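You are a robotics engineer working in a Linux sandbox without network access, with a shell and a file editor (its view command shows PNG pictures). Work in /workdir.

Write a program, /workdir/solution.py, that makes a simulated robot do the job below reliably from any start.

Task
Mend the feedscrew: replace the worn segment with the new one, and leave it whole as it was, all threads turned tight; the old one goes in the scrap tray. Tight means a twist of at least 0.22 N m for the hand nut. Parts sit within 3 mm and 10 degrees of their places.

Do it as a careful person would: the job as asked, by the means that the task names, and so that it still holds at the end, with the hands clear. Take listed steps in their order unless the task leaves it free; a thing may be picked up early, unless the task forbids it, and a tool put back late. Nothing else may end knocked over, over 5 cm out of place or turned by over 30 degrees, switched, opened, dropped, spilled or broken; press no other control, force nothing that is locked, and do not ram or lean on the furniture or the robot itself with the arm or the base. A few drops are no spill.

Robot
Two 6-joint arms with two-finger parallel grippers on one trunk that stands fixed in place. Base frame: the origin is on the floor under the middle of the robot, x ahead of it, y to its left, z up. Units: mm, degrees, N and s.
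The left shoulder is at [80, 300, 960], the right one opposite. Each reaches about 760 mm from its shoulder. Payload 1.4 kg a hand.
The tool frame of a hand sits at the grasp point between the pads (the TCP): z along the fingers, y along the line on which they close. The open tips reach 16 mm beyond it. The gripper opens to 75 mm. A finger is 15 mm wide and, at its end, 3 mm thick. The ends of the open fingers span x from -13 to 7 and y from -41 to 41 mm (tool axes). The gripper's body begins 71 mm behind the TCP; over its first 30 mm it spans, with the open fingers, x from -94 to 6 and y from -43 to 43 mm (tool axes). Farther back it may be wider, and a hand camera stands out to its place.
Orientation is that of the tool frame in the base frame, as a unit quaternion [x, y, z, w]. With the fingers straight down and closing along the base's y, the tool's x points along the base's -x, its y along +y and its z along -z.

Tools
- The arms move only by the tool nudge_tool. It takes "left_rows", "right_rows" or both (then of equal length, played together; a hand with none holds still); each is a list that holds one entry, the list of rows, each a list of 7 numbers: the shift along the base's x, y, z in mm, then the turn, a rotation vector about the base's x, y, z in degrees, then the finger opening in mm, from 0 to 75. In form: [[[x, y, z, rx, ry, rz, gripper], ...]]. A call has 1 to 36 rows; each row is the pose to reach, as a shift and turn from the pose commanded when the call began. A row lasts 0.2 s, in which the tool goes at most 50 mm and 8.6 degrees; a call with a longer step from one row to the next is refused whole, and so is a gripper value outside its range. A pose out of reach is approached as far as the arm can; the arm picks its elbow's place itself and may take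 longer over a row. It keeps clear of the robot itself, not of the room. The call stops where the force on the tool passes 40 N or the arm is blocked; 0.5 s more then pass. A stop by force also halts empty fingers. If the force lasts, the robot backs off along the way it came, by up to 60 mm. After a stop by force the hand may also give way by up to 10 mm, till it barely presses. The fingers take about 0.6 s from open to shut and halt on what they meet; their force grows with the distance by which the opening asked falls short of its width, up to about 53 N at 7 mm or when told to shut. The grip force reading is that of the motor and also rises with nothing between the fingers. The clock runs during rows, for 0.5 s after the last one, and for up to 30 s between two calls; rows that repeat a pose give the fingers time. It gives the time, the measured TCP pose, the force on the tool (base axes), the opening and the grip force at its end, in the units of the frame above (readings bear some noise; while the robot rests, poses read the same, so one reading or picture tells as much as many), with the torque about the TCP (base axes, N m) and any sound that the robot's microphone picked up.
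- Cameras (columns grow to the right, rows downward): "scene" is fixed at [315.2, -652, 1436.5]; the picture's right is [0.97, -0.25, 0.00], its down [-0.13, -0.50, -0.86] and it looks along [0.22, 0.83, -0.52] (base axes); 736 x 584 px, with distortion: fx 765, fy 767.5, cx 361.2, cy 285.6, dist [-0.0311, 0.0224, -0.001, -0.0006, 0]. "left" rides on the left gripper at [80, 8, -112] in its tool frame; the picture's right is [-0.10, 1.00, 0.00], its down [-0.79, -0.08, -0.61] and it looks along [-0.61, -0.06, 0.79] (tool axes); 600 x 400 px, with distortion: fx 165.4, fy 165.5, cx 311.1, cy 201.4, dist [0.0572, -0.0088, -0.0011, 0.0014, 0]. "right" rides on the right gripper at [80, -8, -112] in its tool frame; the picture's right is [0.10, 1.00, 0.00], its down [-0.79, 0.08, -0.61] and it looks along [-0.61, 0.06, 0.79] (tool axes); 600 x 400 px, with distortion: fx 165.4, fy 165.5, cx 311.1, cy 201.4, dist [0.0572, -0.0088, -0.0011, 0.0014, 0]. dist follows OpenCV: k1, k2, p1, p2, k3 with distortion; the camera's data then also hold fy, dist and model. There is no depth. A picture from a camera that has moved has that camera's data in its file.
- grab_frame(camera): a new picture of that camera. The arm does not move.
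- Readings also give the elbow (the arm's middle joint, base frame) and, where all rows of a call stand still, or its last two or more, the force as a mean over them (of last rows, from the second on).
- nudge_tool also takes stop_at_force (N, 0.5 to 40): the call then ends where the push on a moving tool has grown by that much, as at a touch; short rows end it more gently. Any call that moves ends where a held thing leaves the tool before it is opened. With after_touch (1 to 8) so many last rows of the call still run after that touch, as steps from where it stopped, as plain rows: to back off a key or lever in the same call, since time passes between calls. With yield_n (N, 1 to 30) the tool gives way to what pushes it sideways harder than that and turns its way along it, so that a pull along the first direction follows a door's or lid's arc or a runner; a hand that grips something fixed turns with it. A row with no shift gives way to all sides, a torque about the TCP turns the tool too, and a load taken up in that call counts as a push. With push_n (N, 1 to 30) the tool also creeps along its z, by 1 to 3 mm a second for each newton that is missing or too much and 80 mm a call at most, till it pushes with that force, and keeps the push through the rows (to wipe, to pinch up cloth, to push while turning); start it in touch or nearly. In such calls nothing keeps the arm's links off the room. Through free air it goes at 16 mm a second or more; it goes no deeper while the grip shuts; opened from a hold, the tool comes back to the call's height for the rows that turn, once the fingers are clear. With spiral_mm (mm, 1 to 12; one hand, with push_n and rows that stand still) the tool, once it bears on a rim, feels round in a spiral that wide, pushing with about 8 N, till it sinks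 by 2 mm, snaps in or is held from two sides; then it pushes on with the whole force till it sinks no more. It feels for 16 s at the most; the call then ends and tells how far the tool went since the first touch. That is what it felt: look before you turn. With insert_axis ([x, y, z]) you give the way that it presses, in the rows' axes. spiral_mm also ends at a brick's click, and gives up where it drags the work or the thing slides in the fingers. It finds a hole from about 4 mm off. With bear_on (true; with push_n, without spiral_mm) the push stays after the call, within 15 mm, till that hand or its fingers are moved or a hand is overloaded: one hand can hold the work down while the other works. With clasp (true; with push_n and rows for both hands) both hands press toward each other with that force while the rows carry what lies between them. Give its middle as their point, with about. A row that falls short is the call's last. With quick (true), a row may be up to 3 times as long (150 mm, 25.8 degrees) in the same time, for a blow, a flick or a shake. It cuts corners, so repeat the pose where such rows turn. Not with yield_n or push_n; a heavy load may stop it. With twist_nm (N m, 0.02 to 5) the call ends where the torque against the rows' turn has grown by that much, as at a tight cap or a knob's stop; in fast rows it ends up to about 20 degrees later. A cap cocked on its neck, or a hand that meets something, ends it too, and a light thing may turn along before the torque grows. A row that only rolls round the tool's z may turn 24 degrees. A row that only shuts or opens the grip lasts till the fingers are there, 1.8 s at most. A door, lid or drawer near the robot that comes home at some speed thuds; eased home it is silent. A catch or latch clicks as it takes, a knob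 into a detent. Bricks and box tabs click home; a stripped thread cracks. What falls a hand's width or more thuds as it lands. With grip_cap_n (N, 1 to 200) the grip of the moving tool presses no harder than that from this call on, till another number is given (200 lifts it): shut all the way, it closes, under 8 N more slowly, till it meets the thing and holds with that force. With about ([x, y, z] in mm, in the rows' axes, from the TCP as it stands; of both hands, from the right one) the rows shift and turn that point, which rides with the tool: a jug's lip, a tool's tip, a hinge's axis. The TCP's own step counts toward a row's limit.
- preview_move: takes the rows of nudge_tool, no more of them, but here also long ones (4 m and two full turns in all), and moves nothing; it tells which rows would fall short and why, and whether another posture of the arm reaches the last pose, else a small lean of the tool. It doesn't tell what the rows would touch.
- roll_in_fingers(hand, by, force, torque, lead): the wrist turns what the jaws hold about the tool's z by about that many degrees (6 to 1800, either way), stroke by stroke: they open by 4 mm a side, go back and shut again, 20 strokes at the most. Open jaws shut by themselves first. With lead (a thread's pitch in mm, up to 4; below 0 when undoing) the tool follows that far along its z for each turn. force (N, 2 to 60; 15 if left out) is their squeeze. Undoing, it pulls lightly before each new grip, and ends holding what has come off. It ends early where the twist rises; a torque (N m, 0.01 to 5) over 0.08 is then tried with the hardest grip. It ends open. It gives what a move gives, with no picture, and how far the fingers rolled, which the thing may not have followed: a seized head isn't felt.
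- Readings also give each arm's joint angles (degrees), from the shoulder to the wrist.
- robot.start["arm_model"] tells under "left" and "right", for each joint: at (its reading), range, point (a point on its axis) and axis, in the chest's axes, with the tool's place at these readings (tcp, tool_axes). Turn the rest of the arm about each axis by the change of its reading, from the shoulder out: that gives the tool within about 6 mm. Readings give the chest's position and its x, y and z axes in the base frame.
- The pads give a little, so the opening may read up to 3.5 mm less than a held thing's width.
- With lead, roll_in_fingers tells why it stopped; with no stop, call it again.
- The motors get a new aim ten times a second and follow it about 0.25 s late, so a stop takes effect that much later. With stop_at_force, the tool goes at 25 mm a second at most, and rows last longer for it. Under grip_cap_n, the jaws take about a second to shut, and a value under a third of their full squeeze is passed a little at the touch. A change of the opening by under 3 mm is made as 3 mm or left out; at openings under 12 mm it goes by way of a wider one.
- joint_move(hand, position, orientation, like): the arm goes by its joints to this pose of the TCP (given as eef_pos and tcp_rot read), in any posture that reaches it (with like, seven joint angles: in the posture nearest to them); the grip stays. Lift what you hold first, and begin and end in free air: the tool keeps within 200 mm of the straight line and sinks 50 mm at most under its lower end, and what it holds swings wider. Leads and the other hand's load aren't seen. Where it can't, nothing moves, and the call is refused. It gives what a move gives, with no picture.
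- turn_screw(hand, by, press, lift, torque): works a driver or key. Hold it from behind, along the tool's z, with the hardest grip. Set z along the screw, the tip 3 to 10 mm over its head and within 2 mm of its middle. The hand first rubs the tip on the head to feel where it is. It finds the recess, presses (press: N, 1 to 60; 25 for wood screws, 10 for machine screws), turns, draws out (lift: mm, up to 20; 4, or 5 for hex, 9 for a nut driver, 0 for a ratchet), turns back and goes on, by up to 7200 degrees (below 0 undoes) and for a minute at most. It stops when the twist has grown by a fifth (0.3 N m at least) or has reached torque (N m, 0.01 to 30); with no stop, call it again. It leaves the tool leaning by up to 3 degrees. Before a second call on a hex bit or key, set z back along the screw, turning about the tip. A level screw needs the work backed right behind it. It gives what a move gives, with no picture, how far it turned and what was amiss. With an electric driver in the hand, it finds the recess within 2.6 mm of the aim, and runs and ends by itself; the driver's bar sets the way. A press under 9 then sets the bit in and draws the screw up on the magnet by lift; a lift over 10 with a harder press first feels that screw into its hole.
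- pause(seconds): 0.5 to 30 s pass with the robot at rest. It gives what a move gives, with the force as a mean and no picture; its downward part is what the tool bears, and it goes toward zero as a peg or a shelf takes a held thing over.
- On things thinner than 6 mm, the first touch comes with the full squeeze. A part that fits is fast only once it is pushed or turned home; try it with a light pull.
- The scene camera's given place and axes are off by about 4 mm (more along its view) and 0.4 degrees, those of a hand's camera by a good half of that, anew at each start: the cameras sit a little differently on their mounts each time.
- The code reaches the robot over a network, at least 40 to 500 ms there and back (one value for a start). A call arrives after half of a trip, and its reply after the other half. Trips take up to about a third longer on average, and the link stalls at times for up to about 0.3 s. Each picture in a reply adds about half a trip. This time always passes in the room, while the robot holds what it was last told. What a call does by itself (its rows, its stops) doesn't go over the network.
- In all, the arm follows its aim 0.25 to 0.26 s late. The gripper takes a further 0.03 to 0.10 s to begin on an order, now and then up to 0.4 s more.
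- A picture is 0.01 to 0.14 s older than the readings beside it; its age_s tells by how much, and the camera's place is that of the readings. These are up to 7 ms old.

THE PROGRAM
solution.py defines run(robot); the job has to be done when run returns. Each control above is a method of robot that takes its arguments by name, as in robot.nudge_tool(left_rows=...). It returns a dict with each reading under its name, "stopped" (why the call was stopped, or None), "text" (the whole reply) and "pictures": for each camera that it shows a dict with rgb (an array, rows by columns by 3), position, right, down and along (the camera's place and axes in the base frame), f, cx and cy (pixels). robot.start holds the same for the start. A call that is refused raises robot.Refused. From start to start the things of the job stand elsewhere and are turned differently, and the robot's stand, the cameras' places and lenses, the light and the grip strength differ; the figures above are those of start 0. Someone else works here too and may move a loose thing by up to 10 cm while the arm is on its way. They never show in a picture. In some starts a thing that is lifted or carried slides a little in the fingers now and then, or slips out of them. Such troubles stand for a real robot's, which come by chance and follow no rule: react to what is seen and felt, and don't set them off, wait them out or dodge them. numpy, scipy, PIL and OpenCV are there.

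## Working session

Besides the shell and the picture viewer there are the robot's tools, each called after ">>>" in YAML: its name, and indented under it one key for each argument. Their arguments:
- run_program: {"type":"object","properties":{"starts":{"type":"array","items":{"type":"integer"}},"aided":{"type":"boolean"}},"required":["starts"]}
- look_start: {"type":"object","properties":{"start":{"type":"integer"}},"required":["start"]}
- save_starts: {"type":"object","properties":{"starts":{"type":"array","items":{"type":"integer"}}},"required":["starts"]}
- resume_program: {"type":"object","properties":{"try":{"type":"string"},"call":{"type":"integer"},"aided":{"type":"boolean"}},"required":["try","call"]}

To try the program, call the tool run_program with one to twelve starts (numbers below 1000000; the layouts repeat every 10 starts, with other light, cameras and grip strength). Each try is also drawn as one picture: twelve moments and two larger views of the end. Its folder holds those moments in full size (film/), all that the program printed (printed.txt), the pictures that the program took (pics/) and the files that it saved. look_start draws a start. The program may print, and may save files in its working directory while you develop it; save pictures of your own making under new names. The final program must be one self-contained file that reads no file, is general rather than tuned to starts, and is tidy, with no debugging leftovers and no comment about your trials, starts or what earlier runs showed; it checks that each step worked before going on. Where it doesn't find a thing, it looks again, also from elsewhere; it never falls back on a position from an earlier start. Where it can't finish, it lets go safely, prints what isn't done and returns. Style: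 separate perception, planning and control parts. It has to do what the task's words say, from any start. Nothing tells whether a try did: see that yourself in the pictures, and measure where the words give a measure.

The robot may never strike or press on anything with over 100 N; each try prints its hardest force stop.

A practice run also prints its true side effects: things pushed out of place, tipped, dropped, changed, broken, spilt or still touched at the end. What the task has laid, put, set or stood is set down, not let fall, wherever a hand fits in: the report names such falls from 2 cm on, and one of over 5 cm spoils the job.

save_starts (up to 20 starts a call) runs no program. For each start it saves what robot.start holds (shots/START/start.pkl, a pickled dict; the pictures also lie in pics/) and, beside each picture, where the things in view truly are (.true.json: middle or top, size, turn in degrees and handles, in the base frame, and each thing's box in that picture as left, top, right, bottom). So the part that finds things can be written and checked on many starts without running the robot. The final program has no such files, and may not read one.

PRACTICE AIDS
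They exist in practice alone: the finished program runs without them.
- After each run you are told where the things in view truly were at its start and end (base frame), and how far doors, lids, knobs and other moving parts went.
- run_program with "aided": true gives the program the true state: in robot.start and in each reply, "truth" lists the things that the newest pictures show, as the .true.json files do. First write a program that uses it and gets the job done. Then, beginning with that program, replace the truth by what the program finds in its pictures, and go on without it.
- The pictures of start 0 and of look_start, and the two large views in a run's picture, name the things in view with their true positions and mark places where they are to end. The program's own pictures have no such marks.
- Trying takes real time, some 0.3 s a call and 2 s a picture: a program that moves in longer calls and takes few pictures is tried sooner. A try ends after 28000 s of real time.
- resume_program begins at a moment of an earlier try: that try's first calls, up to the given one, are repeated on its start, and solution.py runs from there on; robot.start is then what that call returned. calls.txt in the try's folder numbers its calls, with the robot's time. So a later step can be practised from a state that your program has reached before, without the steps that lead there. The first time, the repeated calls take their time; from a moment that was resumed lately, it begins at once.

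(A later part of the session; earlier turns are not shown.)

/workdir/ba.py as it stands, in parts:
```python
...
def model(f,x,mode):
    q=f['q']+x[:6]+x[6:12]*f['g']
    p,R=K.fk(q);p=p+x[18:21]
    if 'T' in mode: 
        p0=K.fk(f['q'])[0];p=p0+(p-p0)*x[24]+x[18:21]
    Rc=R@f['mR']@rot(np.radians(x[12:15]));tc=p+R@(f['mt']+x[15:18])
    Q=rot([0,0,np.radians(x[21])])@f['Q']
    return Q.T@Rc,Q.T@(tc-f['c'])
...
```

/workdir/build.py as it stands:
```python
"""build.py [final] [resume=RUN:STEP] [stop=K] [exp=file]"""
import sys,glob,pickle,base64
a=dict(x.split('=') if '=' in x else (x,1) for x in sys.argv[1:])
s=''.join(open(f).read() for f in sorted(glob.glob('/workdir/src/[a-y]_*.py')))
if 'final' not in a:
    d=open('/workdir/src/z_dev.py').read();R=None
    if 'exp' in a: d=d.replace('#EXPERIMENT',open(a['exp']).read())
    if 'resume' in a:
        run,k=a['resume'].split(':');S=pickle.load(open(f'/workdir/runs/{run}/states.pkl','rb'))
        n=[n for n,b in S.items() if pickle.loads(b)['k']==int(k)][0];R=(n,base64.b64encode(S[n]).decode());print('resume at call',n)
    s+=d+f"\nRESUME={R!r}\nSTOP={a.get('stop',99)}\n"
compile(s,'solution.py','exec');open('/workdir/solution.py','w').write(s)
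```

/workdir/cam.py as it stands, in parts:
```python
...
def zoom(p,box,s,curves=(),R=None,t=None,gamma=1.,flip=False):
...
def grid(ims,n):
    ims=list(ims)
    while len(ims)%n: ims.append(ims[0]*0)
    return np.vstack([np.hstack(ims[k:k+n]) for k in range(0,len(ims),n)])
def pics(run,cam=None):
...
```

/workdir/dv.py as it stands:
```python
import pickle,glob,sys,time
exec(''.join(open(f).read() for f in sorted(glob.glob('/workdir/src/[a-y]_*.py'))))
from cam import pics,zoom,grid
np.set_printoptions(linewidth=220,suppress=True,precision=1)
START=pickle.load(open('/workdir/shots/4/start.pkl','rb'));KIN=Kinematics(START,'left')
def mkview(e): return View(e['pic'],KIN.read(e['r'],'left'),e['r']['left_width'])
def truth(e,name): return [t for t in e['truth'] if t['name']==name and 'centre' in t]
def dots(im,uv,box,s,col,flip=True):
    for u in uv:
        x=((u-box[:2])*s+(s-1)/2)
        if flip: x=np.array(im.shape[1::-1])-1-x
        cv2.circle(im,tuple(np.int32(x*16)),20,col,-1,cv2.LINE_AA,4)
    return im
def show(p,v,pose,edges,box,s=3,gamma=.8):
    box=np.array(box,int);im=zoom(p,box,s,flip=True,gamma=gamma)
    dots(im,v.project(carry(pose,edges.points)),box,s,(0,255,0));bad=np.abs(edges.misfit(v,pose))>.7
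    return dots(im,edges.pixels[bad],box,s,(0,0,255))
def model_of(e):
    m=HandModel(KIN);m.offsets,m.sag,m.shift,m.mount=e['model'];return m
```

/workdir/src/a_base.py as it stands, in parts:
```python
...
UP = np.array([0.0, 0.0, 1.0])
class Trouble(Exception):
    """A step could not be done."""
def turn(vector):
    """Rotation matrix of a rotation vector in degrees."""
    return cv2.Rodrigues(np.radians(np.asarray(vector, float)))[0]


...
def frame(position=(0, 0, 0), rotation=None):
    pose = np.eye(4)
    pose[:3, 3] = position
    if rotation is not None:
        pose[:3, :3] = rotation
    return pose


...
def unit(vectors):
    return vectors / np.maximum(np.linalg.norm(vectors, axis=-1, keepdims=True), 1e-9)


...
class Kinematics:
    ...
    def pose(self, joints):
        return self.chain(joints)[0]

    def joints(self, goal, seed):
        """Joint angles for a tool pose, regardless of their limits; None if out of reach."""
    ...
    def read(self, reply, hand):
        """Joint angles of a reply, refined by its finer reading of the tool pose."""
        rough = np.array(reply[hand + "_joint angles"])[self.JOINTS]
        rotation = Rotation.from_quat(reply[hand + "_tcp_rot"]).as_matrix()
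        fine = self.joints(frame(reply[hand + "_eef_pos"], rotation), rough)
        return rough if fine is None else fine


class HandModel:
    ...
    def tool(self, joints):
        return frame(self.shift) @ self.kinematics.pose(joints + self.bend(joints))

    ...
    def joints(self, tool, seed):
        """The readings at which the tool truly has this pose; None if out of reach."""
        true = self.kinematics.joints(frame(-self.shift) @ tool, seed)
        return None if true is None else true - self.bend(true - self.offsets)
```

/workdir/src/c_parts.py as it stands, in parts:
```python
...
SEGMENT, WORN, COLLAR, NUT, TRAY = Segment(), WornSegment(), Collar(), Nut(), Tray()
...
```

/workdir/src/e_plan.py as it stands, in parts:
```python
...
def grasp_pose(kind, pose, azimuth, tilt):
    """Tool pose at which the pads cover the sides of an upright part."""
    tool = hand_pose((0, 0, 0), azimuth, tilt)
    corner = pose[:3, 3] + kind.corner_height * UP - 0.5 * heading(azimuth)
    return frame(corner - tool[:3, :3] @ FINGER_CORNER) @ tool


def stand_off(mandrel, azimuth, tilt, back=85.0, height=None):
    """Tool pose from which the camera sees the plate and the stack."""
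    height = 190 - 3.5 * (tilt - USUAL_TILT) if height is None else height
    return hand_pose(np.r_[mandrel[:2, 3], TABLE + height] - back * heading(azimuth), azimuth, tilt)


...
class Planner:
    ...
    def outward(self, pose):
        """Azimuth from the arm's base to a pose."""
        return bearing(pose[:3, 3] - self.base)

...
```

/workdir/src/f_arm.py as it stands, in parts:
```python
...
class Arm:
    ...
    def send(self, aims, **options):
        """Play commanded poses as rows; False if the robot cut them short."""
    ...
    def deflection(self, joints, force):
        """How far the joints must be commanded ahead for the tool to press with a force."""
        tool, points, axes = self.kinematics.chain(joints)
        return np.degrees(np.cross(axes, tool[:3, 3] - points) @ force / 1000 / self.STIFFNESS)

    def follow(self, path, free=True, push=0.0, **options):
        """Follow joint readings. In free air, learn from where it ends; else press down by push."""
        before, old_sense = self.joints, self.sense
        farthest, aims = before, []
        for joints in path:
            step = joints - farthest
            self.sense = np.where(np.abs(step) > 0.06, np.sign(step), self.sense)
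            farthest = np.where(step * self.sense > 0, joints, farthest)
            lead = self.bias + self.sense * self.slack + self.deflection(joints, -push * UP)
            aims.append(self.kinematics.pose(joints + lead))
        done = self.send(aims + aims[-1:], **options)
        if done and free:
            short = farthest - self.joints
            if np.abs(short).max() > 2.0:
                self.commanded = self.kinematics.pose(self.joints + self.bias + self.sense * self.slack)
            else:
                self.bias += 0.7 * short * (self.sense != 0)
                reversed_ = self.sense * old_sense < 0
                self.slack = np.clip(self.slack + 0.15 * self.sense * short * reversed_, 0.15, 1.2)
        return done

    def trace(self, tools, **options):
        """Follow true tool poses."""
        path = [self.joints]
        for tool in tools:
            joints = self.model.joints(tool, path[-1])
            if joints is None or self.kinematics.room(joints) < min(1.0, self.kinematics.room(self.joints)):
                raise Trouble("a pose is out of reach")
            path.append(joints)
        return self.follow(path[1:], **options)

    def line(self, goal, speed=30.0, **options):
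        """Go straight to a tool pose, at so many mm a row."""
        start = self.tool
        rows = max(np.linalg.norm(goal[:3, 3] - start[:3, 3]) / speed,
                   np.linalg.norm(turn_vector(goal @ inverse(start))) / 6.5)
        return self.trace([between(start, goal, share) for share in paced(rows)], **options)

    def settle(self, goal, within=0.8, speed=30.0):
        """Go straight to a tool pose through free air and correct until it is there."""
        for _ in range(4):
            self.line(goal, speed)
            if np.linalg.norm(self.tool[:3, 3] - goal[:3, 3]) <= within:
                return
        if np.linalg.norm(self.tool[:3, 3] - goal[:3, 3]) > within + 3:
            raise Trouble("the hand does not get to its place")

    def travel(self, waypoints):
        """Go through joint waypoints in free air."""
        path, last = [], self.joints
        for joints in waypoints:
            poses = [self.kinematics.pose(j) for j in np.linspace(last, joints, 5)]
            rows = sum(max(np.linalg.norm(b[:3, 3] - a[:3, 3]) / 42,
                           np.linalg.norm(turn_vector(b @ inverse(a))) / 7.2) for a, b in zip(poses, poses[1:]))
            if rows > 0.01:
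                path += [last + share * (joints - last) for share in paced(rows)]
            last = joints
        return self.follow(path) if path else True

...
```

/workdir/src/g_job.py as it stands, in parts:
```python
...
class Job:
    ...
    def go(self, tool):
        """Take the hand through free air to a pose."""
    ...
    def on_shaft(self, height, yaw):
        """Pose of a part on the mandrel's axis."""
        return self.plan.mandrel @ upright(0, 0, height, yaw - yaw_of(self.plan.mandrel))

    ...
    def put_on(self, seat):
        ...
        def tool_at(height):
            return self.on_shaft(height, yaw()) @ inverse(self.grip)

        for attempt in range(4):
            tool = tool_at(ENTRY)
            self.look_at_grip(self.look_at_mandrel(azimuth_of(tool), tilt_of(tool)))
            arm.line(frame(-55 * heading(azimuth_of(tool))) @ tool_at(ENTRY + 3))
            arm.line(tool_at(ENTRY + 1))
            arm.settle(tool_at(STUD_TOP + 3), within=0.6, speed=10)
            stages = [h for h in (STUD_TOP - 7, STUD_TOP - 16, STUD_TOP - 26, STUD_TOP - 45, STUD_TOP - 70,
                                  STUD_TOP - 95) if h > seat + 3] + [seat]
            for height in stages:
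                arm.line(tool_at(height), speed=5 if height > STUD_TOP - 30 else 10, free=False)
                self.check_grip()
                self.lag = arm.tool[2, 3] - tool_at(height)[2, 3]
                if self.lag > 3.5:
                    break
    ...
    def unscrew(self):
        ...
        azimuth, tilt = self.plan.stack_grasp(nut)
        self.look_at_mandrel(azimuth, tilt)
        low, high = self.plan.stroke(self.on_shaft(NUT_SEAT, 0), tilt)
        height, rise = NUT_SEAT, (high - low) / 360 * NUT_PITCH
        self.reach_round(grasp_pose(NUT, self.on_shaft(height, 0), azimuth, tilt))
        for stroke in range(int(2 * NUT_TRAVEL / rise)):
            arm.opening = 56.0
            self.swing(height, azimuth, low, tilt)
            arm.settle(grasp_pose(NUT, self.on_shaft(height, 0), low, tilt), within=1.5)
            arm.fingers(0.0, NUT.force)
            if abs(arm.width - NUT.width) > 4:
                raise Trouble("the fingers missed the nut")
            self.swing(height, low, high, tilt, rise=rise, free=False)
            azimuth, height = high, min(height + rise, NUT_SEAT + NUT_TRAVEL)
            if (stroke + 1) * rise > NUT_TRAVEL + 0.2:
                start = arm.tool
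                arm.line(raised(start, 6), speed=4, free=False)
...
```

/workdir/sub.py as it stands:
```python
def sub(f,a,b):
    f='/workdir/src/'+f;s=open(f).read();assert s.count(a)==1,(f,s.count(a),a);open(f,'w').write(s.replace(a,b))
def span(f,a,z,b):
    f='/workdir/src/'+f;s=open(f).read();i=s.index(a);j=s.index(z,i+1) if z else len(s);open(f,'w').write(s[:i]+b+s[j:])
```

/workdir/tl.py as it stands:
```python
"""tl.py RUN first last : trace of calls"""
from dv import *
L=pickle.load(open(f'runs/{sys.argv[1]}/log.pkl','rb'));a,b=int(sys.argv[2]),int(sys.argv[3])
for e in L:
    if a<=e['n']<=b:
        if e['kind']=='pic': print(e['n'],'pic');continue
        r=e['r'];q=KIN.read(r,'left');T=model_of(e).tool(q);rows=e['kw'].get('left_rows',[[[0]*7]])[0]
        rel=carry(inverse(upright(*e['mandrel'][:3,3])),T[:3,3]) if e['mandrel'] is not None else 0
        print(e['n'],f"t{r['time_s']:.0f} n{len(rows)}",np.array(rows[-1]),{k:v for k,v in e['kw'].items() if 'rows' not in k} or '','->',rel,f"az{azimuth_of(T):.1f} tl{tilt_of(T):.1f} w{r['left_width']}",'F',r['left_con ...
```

```bash
cd /workdir; cat > t3.py <<'E'
from dv import *
np.set_printoptions(precision=2)
L=pickle.load(open(f'runs/{sys.argv[1]}/log.pkl','rb'))
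S=pickle.load(open(f'runs/{sys.argv[1]}/states.pkl','rb'));n0=min(S);d=pickle.loads(S[n0]);C=d['arm']['commanded'];q0=d['arm']['joints'];print(d['arm']['bias'],d['arm']['slack']);c0=KIN.joints(C,q0)
for e in L:
    if e['n']>n0 and e['kind']=='move' and e['n']<=int(sys.argv[2]):
        r=e['kw']['left_rows'][0][-1];C=frame(C[:3,3]+r[:3],turn(r[3:6])@C[:3,:3]);q=KIN.read(e['r'],'left');c=KIN.joints(C,q)
        print(e['n'],'dc',c-c0,'dq',q-q0,'c-q',c-q);q0,c0=q,c
E
python t3.py 010_start21 40
```

```text
[ 0.15  0.08 -0.21 -0.1   0.27  0.36] [0.22 0.61 0.57 0.66 0.5  0.29]
24 dc [-13.47 -21.18  34.09 -34.64 -26.63 -60.5 ] dq [-13.15 -19.61  32.44 -33.04 -26.16 -59.29] c-q [-0.33 -0.89  0.8  -0.94 -0.67 -0.49]
26 dc [-0.22 10.33 -9.43 -0.96 -0.33 -0.51] dq [-0.26  8.8  -8.05 -1.09 -0.26 -0.79] c-q [-0.29  0.65 -0.58 -0.81 -0.74 -0.21]
27 dc [  0.04   8.46 -11.55   4.58  -0.1    0.94] dq [ -0.08   8.4  -11.48   3.28  -0.37   0.51] c-q [-0.17  0.71 -0.64  0.48 -0.47  0.22]
28 dc [ -6.89  13.08 -22.72  29.57 -31.49 -63.54] dq [ -6.88  13.06 -22.89  29.91 -31.42 -63.15] c-q [-0.17  0.73 -0.46  0.14 -0.53 -0.17]
29 dc [ 0.04  0.04  1.38 -1.59 -0.    0.8 ] dq [ 0.06  0.05  0.45 -1.02 -0.03  0.48] c-q [-0.2   0.73  0.46 -0.42 -0.51  0.15]
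30 dc [-0.04 -0.   -1.44  1.73  0.02 -0.73] dq [-0.07  0.05 -0.18  0.84  0.01 -0.48] c-q [-0.17  0.68 -0.79  0.47 -0.5  -0.1 ]
31 dc [ 0.49 -0.03 -0.11 -1.23 -0.01  0.65] dq [ 0.28  0.36 -1.23 -0.07 -0.04  0.16] c-q [ 0.04  0.29  0.33 -0.69 -0.47  0.4 ]
32 dc [-0.56 -1.63  2.   -0.08  0.03  0.07] dq [-0.26 -0.12  1.68 -0.53  0.09  0.36] c-q [-0.26 -1.22  0.65 -0.25 -0.52  0.11]
```

```bash
cd /workdir; cat > x1.py <<'E'
def experiment(job):
    np.set_printoptions(precision=2)
    arm=job.arm;K=arm.kinematics
    job.go(stand_off(job.plan.mandrel,job.plan.outward(job.plan.mandrel),35,120))
    c=K.joints(arm.commanded,arm.joints)
    def step(d,rows=2,ramp=1):
        nonlocal c
        q=arm.joints;c0=c;c=c+np.array(d,float)
        arm.send([K.pose(c0+(c-c0)*min(1,(k+1)/ramp)) for k in range(rows)])
        print(np.array(d),rows,'dq',arm.joints-q,'c-q',c-arm.joints)
    e=np.eye(6)
    for d in [.4]*5+[0]+[-.4]*5+[0,1.5,0,-1.5,0]: step(d*e[2])
    for d in [1.5,-1.5,1.5,-1.5]: step(d*e[3])
    for d in [1.7,-1.7,1.7,-1.7]: step(d*e[1])
    for d in [1.5,-1.5,1.5,-1.5]: step(d*np.array([.5,1.1,-1,1,.7,.6]),5,4)
    return True
E
python build.py resume=010_start21:1 exp=x1.py
```

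```text
resume at call 23
```

>>> resume_program:
  try: "010_start21"
  call: 22
  aided: false

```text
start 21: the program ran to its end; ended at 66 s after 29 calls; force stops 0; side effects: none; picture: runs/011_start21/film.png
truly, at the start (base frame, mm): mandrel middle [517.0, 212.0, 826.0], turned -93.0 degrees; segment middle [517.0, 212.0, 782.0], turned -93.0 degrees; segment middle [536.0, 382.0, 754.0], turned -64.0 degrees; segment middle [517.0, 212.0, 839.0], turned -93.0 degrees; segment middle [517.0, 212.0, 867.0], turned -93.0 degrees; end collar middle [517.0, 212.0, 889.0], turned -93.0 degrees; hand nut middle [517.0, 212.0, 909.0], turned -93.0 degrees; worn segment middle [517.0, 212.0, 810.0], turned -93.0 degrees; scrap tray top [621.0, 6.0, 744.0], turned -83.0 degrees; lab beaker middle [550.0, -460.0, 917.0], turned -90.0 degrees; green plug middle [707.0, 435.0, 747.0], turned -180.0 degrees; scrap tray middle [621.0, 6.0, 754.0], turned -83.0 degrees; top left counter drawer middle [622.0, -520.0, 744.0], slid to 0.0 (shut 0.0, open 445.0); yellow plug middle [749.0, 427.0, 747.0], turned 0.0 degrees; lab bottle middle [720.0, -350.0, 938.0], turned -90.0 degrees; cap middle [720.0, -350.0, 999.0], turned -90.0 degrees
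truly, at the end (base frame, mm): mandrel middle [517.0, 212.0, 826.0], turned -93.0 degrees; segment middle [517.0, 212.0, 782.0], turned -93.0 degrees; segment middle [536.0, 382.0, 754.0], turned -64.0 degrees; segment middle [517.0, 212.0, 839.0], turned -93.0 degrees; segment middle [517.0, 212.0, 867.0], turned -93.0 degrees; end collar middle [517.0, 212.0, 889.0], turned -93.0 degrees; hand nut middle [517.0, 212.0, 909.0], turned -93.0 degrees; worn segment middle [517.0, 212.0, 810.0], turned -93.0 degrees; scrap tray top [621.0, 6.0, 744.0], turned -83.0 degrees; lab beaker middle [550.0, -460.0, 917.0], turned -90.0 degrees; scrap tray middle [621.0, 6.0, 754.0], turned -83.0 degrees; green plug middle [707.0, 435.0, 747.0], turned -180.0 degrees; yellow plug middle [749.0, 427.0, 747.0], turned 0.0 degrees
truly, parts that move: top left counter drawer slides from 0 (shut) to 445 (open) mm: 0 at the start, 0 to 0 on the way, 0 at the end
1 -0.03  0.02 -0.02 -0.04] c-q [-0.12 -0.49  0.14 -0.35 -0.29 -0.17]
[-0.  -0.  -0.4 -0.  -0.  -0. ] 2 dq [ 0.02  0.01 -0.06  0.05  0.01  0.01] c-q [-0.13 -0.5  -0.21 -0.39 -0.3  -0.18]
[-0.  -0.  -0.4 -0.  -0.  -0. ] 2 dq [-0.01 -0.03 -0.19 -0.11  0.05  0.09] c-q [-0.12 -0.47 -0.42 -0.28 -0.35 -0.27]
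[-0.  -0.  -0.4 -0.  -0.  -0. ] 2 dq [-0.06 -0.06 -0.46 -0.1  -0.1  -0.05] c-q [-0.06 -0.41 -0.36 -0.18 -0.26 -0.22]
[-0.  -0.  -0.4 -0.  -0.  -0. ] 2 dq [ 0.1   0.05 -0.27 -0.02 -0.03 -0.26] c-q [-0.16 -0.46 -0.48 -0.17 -0.23  0.04]
[0. 0. 0. 0. 0. 0.] 2 dq [-0.02  0.   -0.05  0.05 -0.01 -0.02] c-q [-0.13 -0.46 -0.43 -0.21 -0.22  0.06]
[0.  0.  1.5 0.  0.  0. ] 2 dq [-0.11 -0.06  0.33 -0.14 -0.14  0.06] c-q [-0.02 -0.4   0.74 -0.08 -0.07 -0.  ]
[0. 0. 0. 0. 0. 0.] 2 dq [ 0.06  0.07 -0.11  0.16  0.13  0.03] c-q [-0.09 -0.47  0.86 -0.24 -0.21 -0.03]
[-0.  -0.  -1.5 -0.  -0.  -0. ] 2 dq [-0.09 -0.08 -0.16 -0.13 -0.27 -0.14] c-q [-0.   -0.39 -0.48 -0.11  0.06  0.11]
[0. 0. 0. 0. 0. 0.] 2 dq [ 0.02  0.   -0.   -0.    0.01  0.02] c-q [-0.02 -0.39 -0.48 -0.11  0.05  0.1 ]
[0.  0.  0.  1.5 0.  0. ] 2 dq [ 0.11  0.06 -0.14  1.04  0.2   0.06] c-q [-0.13 -0.45 -0.34  0.35 -0.15  0.03]
[-0.  -0.  -0.  -1.5 -0.  -0. ] 2 dq [-0.04 -0.02 -0.21 -0.25 -0.06  0.09] c-q [-0.09 -0.43 -0.13 -0.9  -0.09 -0.06]
[0.  0.  0.  1.5 0.  0. ] 2 dq [-0.    0.03 -0.    0.22 -0.05 -0.1 ] c-q [-0.09 -0.46 -0.12  0.38 -0.04  0.04]
[-0.  -0.  -0.  -1.5 -0.  -0. ] 2 dq [-0.19 -0.   -0.06 -0.41 -0.14 -0.04] c-q [ 0.1  -0.46 -0.06 -0.71  0.1   0.08]
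[0.  1.7 0.  0.  0.  0. ] 2 dq [ 0.24  0.71 -0.09 -0.02  0.27  0.05] c-q [-0.14  0.53  0.03 -0.69 -0.17  0.02]
[-0.  -1.7 -0.  -0.  -0.  -0. ] 2 dq [-0.1  -0.19  0.14 -0.21 -0.12  0.04] c-q [-0.04 -0.98 -0.11 -0.48 -0.05 -0.02]
[0.  1.7 0.  0.  0.  0. ] 2 dq [ 0.02  0.04 -0.01 -0.25 -0.   -0.1 ] c-q [-0.05  0.68 -0.1  -0.23 -0.05  0.08]
[-0.  -1.7 -0.  -0.  -0.  -0. ] 2 dq [-0.01 -0.04 -0.    0.04  0.02  0.1 ] c-q [-0.04 -0.98 -0.09 -0.27 -0.07 -0.01]
[ 0.75  1.65 -1.5   1.5   1.05  0.9 ] 5 dq [ 0.41  0.44 -1.26  0.97  0.48  0.52] c-q [ 0.3   0.23 -0.33  0.26  0.5   0.36]
[-0.75 -1.65  1.5  -1.5  -1.05 -0.9 ] 5 dq [-0.2  -0.31  0.23 -0.27 -0.07 -0.19] c-q [-0.25 -1.1   0.94 -0.97 -0.48 -0.35]
[ 0.75  1.65 -1.5   1.5   1.05  0.9 ] 5 dq [ 0.21  0.08  0.03 -0.01  0.02  0.32] c-q [ 0.3   0.46 -0.59  0.54  0.55  0.23]
[-0.75 -1.65  1.5  -1.5  -1.05 -0.9 ] 5 dq [-0.24 -0.23  0.31 -0.44 -0.13 -0.34] c-q [-0.21 -0.96  0.6  -0.52 -0.37 -0.33]
52@66 end cpu 0
```

```bash
cd /workdir; head -9 runs/011_start21/printed.txt; python - <<'E'
import pickle,numpy as np
np.set_printoptions(linewidth=200,suppress=True)
L=pickle.load(open('runs/011_start21/log.pkl','rb'))
for e in L[:8]: print(e['r']['left_joint angles'],e['r']['left_eef_pos'],e['r']['left_tcp_rot'],e['r']['left_contact_force'])
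L=pickle.load(open('runs/010_start21/log.pkl','rb'))
for e in L[-5:]: print(e['r']['left_joint angles'],e['r']['left_eef_pos'],e['r']['left_tcp_rot'],e['r']['left_contact_force'],e['r']['time_s'])
print(L[-2]['r']['text'][:1500])
E
```

```text
[0.  0.  0.4 0.  0.  0. ] 2 dq [-0.17 -0.14  0.29 -0.02 -0.35 -0.18] c-q [-0.08 -0.68  0.68 -0.62 -0.47 -0.43]
[0.  0.  0.4 0.  0.  0. ] 2 dq [ 0.06 -0.14  0.52 -0.26  0.1  -0.09] c-q [-0.14 -0.55  0.56 -0.36 -0.57 -0.33]
[0.  0.  0.4 0.  0.  0. ] 2 dq [-0.09 -0.04  0.52 -0.04 -0.48 -0.19] c-q [-0.04 -0.51  0.44 -0.32 -0.09 -0.14]
[0.  0.  0.4 0.  0.  0. ] 2 dq [ 0.03 -0.07  0.47 -0.03  0.1   0.01] c-q [-0.08 -0.44  0.37 -0.3  -0.19 -0.15]
[0.  0.  0.4 0.  0.  0. ] 2 dq [0.08 0.06 0.23 0.05 0.12 0.05] c-q [-0.16 -0.5   0.54 -0.35 -0.31 -0.2 ]
[0. 0. 0. 0. 0. 0.] 2 dq [ 0.   -0.01  0.04 -0.02  0.    0.  ] c-q [-0.16 -0.49  0.51 -0.32 -0.31 -0.2 ]
[-0.  -0.  -0.4 -0.  -0.  -0. ] 2 dq [-0.04  0.01 -0.03  0.02 -0.02 -0.04] c-q [-0.12 -0.49  0.14 -0.35 -0.29 -0.17]
[-0.  -0.  -0.4 -0.  -0.  -0. ] 2 dq [ 0.02  0.01 -0.06  0.05  0.01  0.01] c-q [-0.13 -0.5  -0.21 -0.39 -0.3  -0.18]
[-0.  -0.  -0.4 -0.  -0.  -0. ] 2 dq [-0.01 -0.03 -0.19 -0.11  0.05  0.09] c-q [-0.12 -0.47 -0.42 -0.28 -0.35 -0.27]
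[10.2, 0.0, 0.0, 121.1, 27.6, 89.8, 0.7] [402.3, 237.3, 921.1] [0.08, 0.959, -0.027, 0.269] [3.1, -0.8, -0.3]
[10.1, -0.3, 0.0, 121.4, 27.5, 89.5, 0.6] [401.0, 237.7, 920.3] [0.081, 0.96, -0.029, 0.268] [2.8, -1.6, 1.0]
[10.1, -0.3, 0.0, 121.9, 27.3, 89.5, 0.4] [399.4, 238.0, 918.5] [0.082, 0.96, -0.028, 0.267] [1.7, -0.6, 0.3]
[10.1, -0.4, 0.0, 122.4, 27.3, 89.2, 0.3] [396.7, 237.8, 915.8] [0.084, 0.961, -0.031, 0.263] [0.5, -1.1, -0.1]
[10.1, -0.4, 0.0, 122.9, 27.2, 89.3, 0.3] [394.4, 238.3, 913.6] [0.084, 0.962, -0.03, 0.26] [2.5, -1.0, -0.2]
[10.1, -0.4, 0.0, 123.2, 27.2, 89.3, 0.3] [392.9, 238.4, 911.9] [0.084, 0.962, -0.029, 0.257] [3.2, -0.4, 1.0]
[10.1, -0.4, 0.0, 123.2, 27.2, 89.3, 0.3] [392.8, 238.4, 911.8] [0.084, 0.962, -0.029, 0.257] [3.1, -0.1, 0.1]
[10.1, -0.4, 0.0, 123.2, 27.2, 89.3, 0.3] [392.9, 238.6, 911.9] [0.084, 0.962, -0.029, 0.257] [-0.1, -0.9, -0.8]
[3.2, 37.7, 0.0, 70.6, 60.3, 57.7, -62.7] [515.7, 218.9, 914.5] [0.543, 0.787, -0.193, 0.22] [-5.1, -0.4, -2.3] 45.0
[3.2, 37.8, 0.0, 70.9, 59.5, 57.7, -62.3] [517.4, 218.1, 912.5] [0.541, 0.788, -0.192, 0.223] [0.3, 0.2, 0.6] 46.0
[3.2, 37.9, 0.0, 70.6, 60.4, 57.7, -62.8] [515.2, 219.0, 912.6] [0.543, 0.788, -0.194, 0.219] [-5.8, -0.4, -1.1] 46.9
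[3.4, 38.2, 0.0, 69.5, 60.3, 57.7, -62.6] [520.1, 216.3, 915.9] [0.545, 0.785, -0.191, 0.225] [3.4, 0.7, 1.1] 47.9
[3.2, 38.0, 0.0, 71.2, 59.7, 57.7, -62.3] [515.0, 218.8, 908.8] [0.539, 0.79, -0.195, 0.217] [3.3, 0.5, -1.0] 48.9
time_s: 47.9
left_eef_pos: [520.1, 216.3, 915.9]
left_tcp_rot: [0.545, 0.785, -0.191, 0.225]
left_contact_force: [3.4, 0.7, 1.1]
left_moment: [0.08, 0.04, -0.03]
left_width: 56.0
left_gripper_force: 0.2
left_joint angles: [3.4, 38.2, 0.0, 69.5, 60.3, 57.7, -62.6]
left_elbow: [242.9, 288.8, 1167.3]
right_eef_pos: [260.4, -361.2, 1032.2]
right_tcp_rot: [-0.006, 1.0, -0.004, 0.015]
right_contact_force: [1.4, -0.1, 0.1]
right_moment: [-0.07, -0.01, -0.03]
right_width: 75.0
right_gripper_force: 0.1
right_joint angles: [-13.9, -5.0, 0.0, 97.1, 86.1, 90.0, -14.6]
right_elbow: [56.9, -299.1, 1222.8]
left joints allow a turn about the tool's z of: [50.0, -190.0]
chest position: [-0.1, -0.0, 960.0]
chest axes: [[1.0, 0.0, 0.0], [0.0, 1.0, 0.0], [0.0, 0.0, 1.0]]
```

```bash
cd /workdir; cat > x1.py <<'E'
def experiment(job):
    np.set_printoptions(precision=1)
    arm=job.arm;K=arm.kinematics;rng=np.random.default_rng(1)
    home=stand_off(job.plan.mandrel,job.plan.outward(job.plan.mandrel),35,110)
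    job.go(home)
    def err(g): return np.linalg.norm(arm.tool[:3,3]-g[:3,3])
    def fix(g,share,ramp,centre):
        want=arm.model.joints(g,arm.joints);e=want-arm.joints;c=K.joints(arm.commanded,arm.joints);d=c-arm.joints-arm.bias
        act=np.abs(e)>np.array([.06,.06,.07,.12,.12,.3]);s=np.sign(e)
        new=np.where(act,want+arm.bias+s*np.maximum(share*arm.slack,d*s),arm.joints+arm.bias if centre else c)
        arm.send([K.pose(c+(new-c)*min(1,(k+1)/ramp)) for k in range(ramp+1)])
    for name,speed,share,ramp,centre in [('A',12,.7,3,False),('B',5,.7,3,True),('C',12,.9,1,True)]:
        E=[]
        for k in range(10):
            g=frame(unit(rng.normal(size=3))*rng.uniform(10,25)*[1,1,1])@home
            arm.line(g,speed);row=[err(g)]
            for _ in range(3): fix(g,share,ramp,centre);row.append(err(g))
            E.append(row)
        print(name,arm.bias.round(2).tolist(),arm.slack.round(2).tolist());print(np.array(E).T)
    return True
E
python build.py resume=010_start21:1 exp=x1.py
```

```text
resume at call 23
```

>>> resume_program:
  try: "010_start21"
  call: 22
  aided: false

```text
start 21: the program ran to its end; ended at 204 s after 121 calls; force stops 0; side effects: none; picture: runs/012_start21/film.png
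truly, at the start (base frame, mm): mandrel middle [517.0, 212.0, 826.0], turned -93.0 degrees; segment middle [517.0, 212.0, 782.0], turned -93.0 degrees; segment middle [536.0, 382.0, 754.0], turned -64.0 degrees; segment middle [517.0, 212.0, 839.0], turned -93.0 degrees; segment middle [517.0, 212.0, 867.0], turned -93.0 degrees; end collar middle [517.0, 212.0, 889.0], turned -93.0 degrees; hand nut middle [517.0, 212.0, 909.0], turned -93.0 degrees; worn segment middle [517.0, 212.0, 810.0], turned -93.0 degrees; scrap tray top [621.0, 6.0, 744.0], turned -83.0 degrees; lab beaker middle [550.0, -460.0, 917.0], turned -90.0 degrees; green plug middle [707.0, 435.0, 747.0], turned -180.0 degrees; scrap tray middle [621.0, 6.0, 754.0], turned -83.0 degrees; top left counter drawer middle [622.0, -520.0, 744.0], slid to 0.0 (shut 0.0, open 445.0); yellow plug middle [749.0, 427.0, 747.0], turned 0.0 degrees; lab bottle middle [720.0, -350.0, 938.0], turned -90.0 degrees; cap middle [720.0, -350.0, 999.0], turned -90.0 degrees
truly, at the end (base frame, mm): mandrel middle [517.0, 212.0, 826.0], turned -93.0 degrees; segment middle [517.0, 212.0, 782.0], turned -93.0 degrees; segment middle [536.0, 382.0, 754.0], turned -64.0 degrees; segment middle [517.0, 212.0, 839.0], turned -93.0 degrees; segment middle [517.0, 212.0, 867.0], turned -93.0 degrees; end collar middle [517.0, 212.0, 889.0], turned -93.0 degrees; hand nut middle [517.0, 212.0, 909.0], turned -93.0 degrees; worn segment middle [517.0, 212.0, 810.0], turned -93.0 degrees; scrap tray top [621.0, 6.0, 744.0], turned -83.0 degrees; lab beaker middle [550.0, -460.0, 917.0], turned -90.0 degrees; scrap tray middle [621.0, 6.0, 754.0], turned -83.0 degrees; green plug middle [707.0, 435.0, 747.0], turned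 -180.0 degrees; yellow plug middle [749.0, 427.0, 747.0], turned 0.0 degrees
truly, parts that move: top left counter drawer slides from 0 (shut) to 445 (open) mm: 0 at the start, 0 to 0 on the way, 0 at the end
A [-0.02, -0.36, 0.3, 0.09, 0.02, -0.08] [0.2, 0.64, 0.67, 0.7, 0.5, 0.27]
[[1.3 0.4 0.8 1.4 1.5 0.9 1.4 0.2 1.  3.4]
 [0.9 0.9 0.5 0.5 0.9 0.3 0.7 0.2 0.6 2.6]
 [2.  0.6 2.5 1.4 0.5 1.1 0.5 0.2 2.1 2.1]
 [1.2 2.1 1.3 0.8 1.6 1.5 0.9 0.3 2.1 1.9]]
B [-0.11, -0.07, -0.12, -0.02, -0.04, -0.02] [0.24, 0.64, 0.58, 0.61, 0.61, 0.3]
[[2.4 2.1 0.3 0.5 1.2 0.9 0.2 0.8 0.9 0.8]
 [2.1 1.2 1.3 0.9 1.1 1.8 0.9 1.6 1.4 1.1]
 [0.9 2.5 2.  1.2 0.6 1.9 1.8 1.1 1.  0.6]
 [1.4 1.5 1.9 0.7 0.6 0.5 2.  1.  1.4 1. ]]
C [0.1, -0.14, 0.01, -0.11, 0.14, -0.09] [0.23, 0.66, 0.67, 0.55, 0.59, 0.32]
[[0.5 1.4 1.5 1.2 0.7 1.9 1.  1.9 0.7 1.6]
 [1.1 2.1 2.2 0.9 0.5 0.5 2.4 1.1 1.5 1.6]
 [1.8 0.5 0.4 0.5 1.  0.4 1.2 1.2 1.1 1.2]
 [1.3 1.4 1.5 1.1 0.2 0.7 1.3 1.4 1.2 1.3]]
144@204 end cpu 1
```

```bash
cd /workdir; python - <<'E'
from sub import *
span('f_arm.py',"        before, old_sense = self.joints, self.sense\n","    def trace(",'''        before = farthest = self.joints
        aims = []
        for joints in path:
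            step = joints - farthest
            self.sense = np.where(np.abs(step) > 0.06, np.sign(step), self.sense)
            farthest = np.where(step * self.sense > 0, joints, farthest)
            lead = self.bias + self.sense * self.slack + self.deflection(joints, -push * UP)
            aims.append(self.kinematics.pose(joints + lead))
        done = self.send(aims + aims[-1:], **options)
        if done and free:
            short = farthest - self.joints
            if np.abs(short).max() > 2.0:
                self.commanded = self.kinematics.pose(self.joints + self.bias + self.sense * self.slack)
            else:
                short *= np.abs(farthest - before) > 1.0
                self.bias += 0.15 * short
                self.slack = np.clip(self.slack + 0.1 * self.sense * short, 0.15, 1.2)
        return done

    def correct(self, goal):
        """Ease the joints that are off toward a nearby tool pose."""
        wanted = self.model.joints(goal, self.joints)
        aim = self.kinematics.joints(self.commanded, self.joints)
        off = np.abs(wanted - self.joints) > self.FINEST
        self.sense = np.where(off, np.sign(wanted - self.joints), self.sense)
        lead = np.clip(self.sense * (aim - self.joints - self.bias), 0.75 * self.slack, 1.5 * self.slack)
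        new_aim = np.where(off, wanted + self.bias + self.sense * lead, aim)
        self.send([self.kinematics.pose(aim + share * (new_aim - aim)) for share in (0.4, 0.75, 1, 1)])

''')
span('f_arm.py',"    def settle(","    def travel(",'''    def settle(self, goal, within=1.2, speed=30.0):
        """Go straight to a tool pose through free air and correct until it is there."""
        self.line(goal, speed)
        for _ in range(6):
            if np.linalg.norm(self.tool[:3, 3] - goal[:3, 3]) <= within:
                return
            self.correct(goal)
        if np.linalg.norm(self.tool[:3, 3] - goal[:3, 3]) > within + 4:
            raise Trouble("the hand does not get to its place")

''')
sub('f_arm.py',"    ROW_MM,","    FINEST = np.array([0.06, 0.06, 0.07, 0.12, 0.12, 0.3])  # joint errors that are left alone\n    ROW_MM,")
sub('g_job.py',"arm.settle(grasp_pose(NUT, self.on_shaft(height, 0), low, tilt), within=1.5)","arm.settle(grasp_pose(NUT, self.on_shaft(height, 0), low, tilt), within=2.0)")
sub('g_job.py',"within=0.6, speed=10","within=1.0, speed=10")
sub('f_arm.py',"""        self.line(goal, speed)
        for _ in range(6):""","""        if np.linalg.norm(self.tool[:3, 3] - goal[:3, 3]) > 4:
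            self.line(goal, speed)
        for _ in range(6):""")
E
python build.py
```

```text
(no output)
```

>>> run_program:
  starts: [21]
  aided: true

```text
start 21: the program ran to its end; ended at 476 s after 223 calls; force stops 0; side effects: screw segment is still touched; picture: runs/013_start21/film.png
truly, at the start (base frame, mm): mandrel middle [517.0, 212.0, 826.0], turned -93.0 degrees; segment middle [517.0, 212.0, 782.0], turned -93.0 degrees; segment middle [536.0, 382.0, 754.0], turned -64.0 degrees; segment middle [517.0, 212.0, 839.0], turned -93.0 degrees; segment middle [517.0, 212.0, 867.0], turned -93.0 degrees; end collar middle [517.0, 212.0, 889.0], turned -93.0 degrees; hand nut middle [517.0, 212.0, 909.0], turned -93.0 degrees; worn segment middle [517.0, 212.0, 810.0], turned -93.0 degrees; scrap tray top [621.0, 6.0, 744.0], turned -83.0 degrees; lab beaker middle [550.0, -460.0, 917.0], turned -90.0 degrees; green plug middle [707.0, 435.0, 747.0], turned -180.0 degrees; scrap tray middle [621.0, 6.0, 754.0], turned -83.0 degrees; top left counter drawer middle [622.0, -520.0, 744.0], slid to 0.0 (shut 0.0, open 445.0); yellow plug middle [749.0, 427.0, 747.0], turned 0.0 degrees; lab bottle middle [720.0, -350.0, 938.0], turned -90.0 degrees; cap middle [720.0, -350.0, 999.0], turned -90.0 degrees
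truly, at the end (base frame, mm): mandrel middle [518.0, 212.0, 826.0], turned -93.0 degrees; segment middle [518.0, 212.0, 782.0], turned -93.0 degrees; segment middle [519.0, 214.0, 897.0], turned -96.0 degrees; segment middle [431.0, -33.0, 754.0], turned -124.0 degrees; segment middle [445.0, 471.0, 754.0], turned -59.0 degrees; end collar middle [438.0, 359.0, 748.0], turned -73.0 degrees; hand nut middle [430.0, 61.0, 752.0], turned 116.0 degrees; worn segment middle [619.0, 9.0, 758.0], turned -108.0 degrees; scrap tray top [621.0, 6.0, 744.0], turned -83.0 degrees; scrap tray middle [621.0, 6.0, 754.0], turned -83.0 degrees; green plug middle [707.0, 435.0, 747.0], turned -180.0 degrees; lab beaker middle [550.0, -460.0, 917.0], turned -90.0 degrees; yellow plug middle [749.0, 427.0, 747.0], turned 0.0 degrees; leaflet middle [867.0, 148.0, 873.0], turned -90.0 degrees
truly, parts that move: top left counter drawer slides from 0 (shut) to 445 (open) mm: 0 at the start, 0 to 0 on the way, 0 at the end
23@34 survey [2.4 2.5 1.9 1.8 1.  0.3 1.2 2.1 1.4 1.7] err [-0.2  0.6  0. ] yaw -0 tilt 0 [ 0.  -0.7 -0.3 -3.8  0.2 -0.6] new err [-1.8  1.3  0.1] yaw 1 tilt 0 tray err [-2.3  5.5 -0.8] yaw -90 tilt 0
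23@34 == 0 make_ready new segment
23@34 == 1 unscrew 
25@38  mandrel err [ 0.3  0.7 -0.5] yaw -0 tilt 0
111@288 == 2 take_off hand nut
113@289  mandrel err [-0.2 -0.3 -0.4] yaw -0 tilt 0
118@297  shut hand nut True w 37.0 az -0 seen [-0.5 -1.   0.8] [ 0.2 -0.1  0. ]
121@302 == 3 park 
125@310  let go table [427.6  62.2 764.8]
126@311 == 4 take_off end collar
128@314  mandrel err [-0.   1.2 -0.2] yaw -0 tilt 0
132@321  shut end collar True w 36.8 az -0 seen [-0.8  0.1 -0.1] [-0.6 -0.5 -0. ]
136@328 == 5 park 
140@335  let go table [435.2 360.1 763.7]
141@337 == 6 take_off segment 4
143@339  mandrel err [-0.4 -1.1 -0.4] yaw -1 tilt 0
147@345  shut segment 4 True w 53.0 az 1 seen [-0.8 -0.  -0.7] [-0.1 -1.9 -0.2]
152@353 == 7 park 
156@362  let go table [441.  469.6 761.5]
157@364 == 8 take_off segment 3
159@366  mandrel err [ 0.2 -1.  -0.5] yaw -1 tilt 0
164@374  shut segment 3 True w 52.8 az -0 seen [ 0.1 -0.1 -2.3] [-1.7 -0.4 -2.7]
169@382 == 9 park 
173@391  let go table [432.2 -28.4 762.5]
174@393 == 10 take_off worn segment
176@396  mandrel err [ 0.1  0.7 -0.3] yaw -0 tilt 0
181@404  shut worn segment True w 52.2 az -2 seen [-0.3 -0.2 -2.1] [2.1 0.5 1.2]
186@413 == 11 scrap 
188@417  look scrap tray True [617.6   7.7] err [-3.4  1.7  2.2] yaw -91 tilt 0
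192@423  let go tray [612.9   9.7 765.8]
193@425 == 12 mount new segment
195@430  look new segment True [535.2 384. ] err [-0.8  2.   1.4] yaw -2 tilt 0
199@436  shut new segment True w 53.0 az 5 seen [ 0.4  0.1 -0.6] [1.2 5.2 1.3]
202@442  mandrel err [-1.  -1.3  0.3] yaw 0 tilt 0
202@442  grip change [-2.2  0.1  1.1] [-3.1 -4.1 -2.7] sh 0.58 err [-0.9 -0.9  0.3] yaw 3 tilt 1
215@463  mandrel err [-0.8  0.2 -0.1] yaw 0 tilt 0
215@463  grip change [ 1.2  2.  -4.1] [2.7 0.1 1.3] sh 0.42 err [ 0.2  0.2 -2.3] yaw 4 tilt 6
Traceback (most recent call last):
  File "solution.py", line 1623, in g
    r=f(self,*a,**k);after(self,r,*a);return r
  File "solution.py", line 1517, in put_on
    self.lift_off()
    ~~~~~~~~~~~~~^^
  File "solution.py", line 1472, in lift_off
    raise Trouble(f"the {self.held.name} sticks on the shaft")
<run_path>.Trouble: the new segment sticks on the shaft
223@476 end cpu 13
```

```bash
cd /workdir; python tl.py 013_start21 199 223; python - <<'E'
import pickle
L=pickle.load(open('/workdir/runs/013_start21/log.pkl','rb'))
for e in L[198:]:
    if e['truth']:
        s=[t for t in e['truth'] if t['name']=='segment' and t['centre'][2]>800]
        print(e['n'],e['kind'],[(t['centre'],t['yaw'],t['tilt']) for t in s],[(t['centre'],t['yaw'],t['tilt']) for t in e['truth'] if t['name']=='mandrel'])
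E
```

```text
199 pic
200 t438 n6 [ 8.5  1.1 81.8  0.6 -1.9 -0.2  0. ]  -> [  8.1 169.1  81.2] az14.8 tl46.3 w53.0 F [-0.2, 0.7, -3.0] Mz 0.07 
201 t442 n15 [ -93.5 -149.6   53.3   -1.2    0.5  -26.7    0. ]  -> [-86.7  19.3 143.3] az-12.2 tl46.3 w53.0 F [-2.4, 1.0, -0.4] Mz -0.01 
202 pic
203 t444 n6 [18.5 -5.5 55.2  0.5  4.8 -4.5  0. ]  -> [-63.1  14.4 198.9] az-16.2 tl42.5 w53.0 F [-3.3, 0.1, -1.6] Mz 0.04 
204 t445 n5 [ 53.9 -12.3  -2.5   0.3  -0.1   0.7   0. ]  -> [ -9.1   2.8 197.2] az-16.1 tl42.2 w53.0 F [-4.3, 0.9, -2.3] Mz -0.04 
205 t447 n4 [-0.6  0.1 -7.  -0.1 -0.5  0.   0. ]  -> [ -7.5   1.6 194.6] az-15.9 tl43.1 w53.0 F [1.3, 1.2, 0.8] Mz 0.0 
206 t448 n6 [ -0.5   0.8 -12.7  -0.3   0.3  -0.7   0. ]  -> [ -8.2   2.7 183.8] az-15.9 tl42.7 w53.0 F [0.3, -0.5, 1.0] Mz 0.03 
207 t450 n5 [-0.2  0.  -9.1  0.   0.   0.   0. ]  -> [ -7.6   2.7 174.6] az-16.1 tl42.7 w53.0 F [0.9, -0.5, 2.7] Mz 0.05 
208 t452 n5 [ -0.8  -2.9 -10.1   0.    0.   -0.4   0. ]  -> [ -6.2   1.4 168.5] az-16.5 tl43.5 w52.8 F [0.1, 1.0, 2.5] Mz 0.06 
209 t454 n6 [ -0.    2.3 -19.3   0.4   0.    1.1   0. ]  -> [ -5.8   2.2 160.6] az-16.0 tl44.1 w52.0 F [-3.2, 2.1, 6.3] Mz -0.02 
210 t456 n4 [ 6.  -0.7 40.1 -0.1 -3.   0.1  0. ]  -> [ -6.    2.7 168.1] az-15.9 tl44.0 w51.5 F [0.7, 0.6, -3.1] Mz -0.01 
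211 t458 n6 [-1.2 -2.6 27.5 -0.7  0.1 -0.6  0. ]  -> [ -7.    1.  193.5] az-16.1 tl43.9 w51.5 F [1.5, 0.6, -3.3] Mz 0.01 
212 t459 n4 [ 1.1  6.1  6.6  1.1 -0.2  0.5  0. ]  -> [ -6.3   3.6 200.9] az-15.9 tl43.9 w51.5 F [-0.9, 0.0, -3.2] Mz -0.02 
213 t461 n6 [-73.5  18.1   6.3  -0.4   1.3  -0.5   0. ]  -> [-72.8  22.4 217.5] az-15.7 tl44.2 w51.5 F [3.6, -1.9, 0.0] Mz 0.03 
214 t463 n9 [ -0.4  -0.  -58.   -0.5   0.8  -0.3   0. ]  -> [-79.1  23.7 163.6] az-16.2 tl43.3 w51.5 F [-1.5, -0.8, 0.1] Mz 0.06 
215 pic
216 t465 n5 [17.1 -7.  38.2 -0.3  1.3  0.2  0. ]  -> [-61.   16.8 198.9] az-16.2 tl42.5 w51.5 F [-3.7, 1.3, -1.5] Mz -0.01 
217 t466 n5 [ 53.3 -12.6  -2.7   0.8  -0.2   0.6   0. ]  -> [ -8.7   3.  198.1] az-16.1 tl42.5 w51.5 F [-4.4, 1.9, -1.8] Mz -0.07 
218 t468 n4 [-0.7  0.1 -9.6 -0.  -0.2 -0.   0. ]  -> [ -7.2   2.  194.7] az-16.2 tl42.7 w51.5 F [0.8, 1.2, 2.4] Mz -0.03 
219 t470 n6 [ 0.3 -0.1 -9.8 -0.  -0.1 -0.   0. ]  -> [ -7.3   1.7 183.5] az-16.0 tl42.7 w51.5 F [0.4, 0.6, -0.1] Mz -0.07 
220 t471 n5 [-0.1  0.9 -8.9 -0.3  0.  -0.7  0. ]  -> [ -7.4   3.3 174.7] az-16.2 tl43.0 w51.5 F [0.8, -0.5, 2.8] Mz 0.03 
221 t473 n5 [ -0.4  -0.8 -10.2   0.3   0.    0.7   0. ]  -> [ -6.4   2.  166.2] az-16.2 tl43.2 w51.5 F [-0.7, 0.9, 0.4] Mz -0.02 
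222 t475 n5 [ -0.5   0.1 -19.2   0.    0.   -0.    0. ]  -> [ -6.2   2.7 157.5] az-15.9 tl43.9 w49.5 F [-2.6, 0.8, 8.0] Mz 0.0 
223 t476 n4 [ 4.5 -0.3 35.7  0.1 -2.5  0.2  0. ]  -> [ -6.4   2.8 158.6] az-15.7 tl43.6 w49.2 F [0.0, -0.2, -6.1] Mz -0.03 
199 pic [] [([518.0, 212.0, 826.0], -93.0, 0)]
200 move [([532.0, 384.0, 815.0], -65.0, 1)] [([518.0, 212.0, 826.0], -93.0, 0)]
201 move [([439.0, 231.0, 878.0], -92.0, 1)] [([518.0, 212.0, 826.0], -93.0, 0)]
202 pic [([439.0, 231.0, 878.0], -92.0, 1)] [([518.0, 212.0, 826.0], -93.0, 0)]
203 move [([462.0, 223.0, 935.0], -96.0, 4)] [([518.0, 212.0, 826.0], -93.0, 0)]
204 move [([516.0, 212.0, 933.0], -96.0, 5)] [([518.0, 212.0, 826.0], -93.0, 0)]
205 move [([518.0, 211.0, 930.0], -96.0, 4)] [([518.0, 212.0, 826.0], -93.0, 0)]
206 move [([517.0, 211.0, 919.0], -96.0, 4)] [([518.0, 212.0, 826.0], -93.0, 0)]
207 move [([517.0, 211.0, 910.0], -96.0, 4)] [([518.0, 212.0, 826.0], -93.0, 0)]
208 move [([519.0, 211.0, 905.0], -96.0, 4)] [([518.0, 212.0, 826.0], -93.0, 0)]
209 move [([519.0, 212.0, 898.0], -97.0, 7)] [([518.0, 212.0, 826.0], -93.0, 0)]
210 move [([519.0, 213.0, 905.0], -96.0, 5)] [([518.0, 212.0, 826.0], -93.0, 0)]
211 move [([518.0, 211.0, 931.0], -97.0, 6)] [([518.0, 212.0, 826.0], -93.0, 0)]
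212 move [([518.0, 212.0, 938.0], -97.0, 5)] [([518.0, 212.0, 826.0], -93.0, 0)]
213 move [([452.0, 230.0, 956.0], -96.0, 5)] [([518.0, 212.0, 826.0], -93.0, 0)]
214 move [([445.0, 232.0, 901.0], -97.0, 6)] [([518.0, 212.0, 826.0], -93.0, 0)]
215 pic [([445.0, 232.0, 901.0], -97.0, 6)] [([518.0, 212.0, 826.0], -93.0, 0)]
216 move [([464.0, 228.0, 936.0], -97.0, 7)] [([518.0, 212.0, 826.0], -93.0, 0)]
217 move [([516.0, 214.0, 935.0], -96.0, 7)] [([518.0, 212.0, 826.0], -93.0, 0)]
218 move [([518.0, 213.0, 932.0], -97.0, 7)] [([518.0, 212.0, 826.0], -93.0, 0)]
219 move [([517.0, 213.0, 920.0], -96.0, 7)] [([518.0, 212.0, 826.0], -93.0, 0)]
220 move [([517.0, 213.0, 911.0], -97.0, 7)] [([518.0, 212.0, 826.0], -93.0, 0)]
221 move [([518.0, 213.0, 903.0], -96.0, 6)] [([518.0, 212.0, 826.0], -93.0, 0)]
222 move [([519.0, 214.0, 897.0], -96.0, 11)] [([518.0, 212.0, 826.0], -93.0, 0)]
223 move [([519.0, 214.0, 897.0], -96.0, 11)] [([518.0, 212.0, 826.0], -93.0, 0)]
```

```bash
cd /workdir; cat > t2.py <<'E'
from dv import *
P={e['n']:e for e in pics('013_start21')};print(list(P))
ims=[]
for n,K in [(118,NUT),(132,COLLAR),(147,SEGMENT),(181,WORN),(199,SEGMENT),(202,SEGMENT)]:
    ims.append(zoom(P[n]['pic'],(240,130,380,260),4,flip=True,gamma=.6))
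cv2.imwrite('v/a.png',grid(ims,3))
E
python t2.py
```

```text
[5, 7, 9, 11, 13, 15, 17, 19, 21, 23, 25, 113, 118, 128, 132, 143, 147, 159, 164, 176, 181, 188, 195, 199, 202, 215]
```

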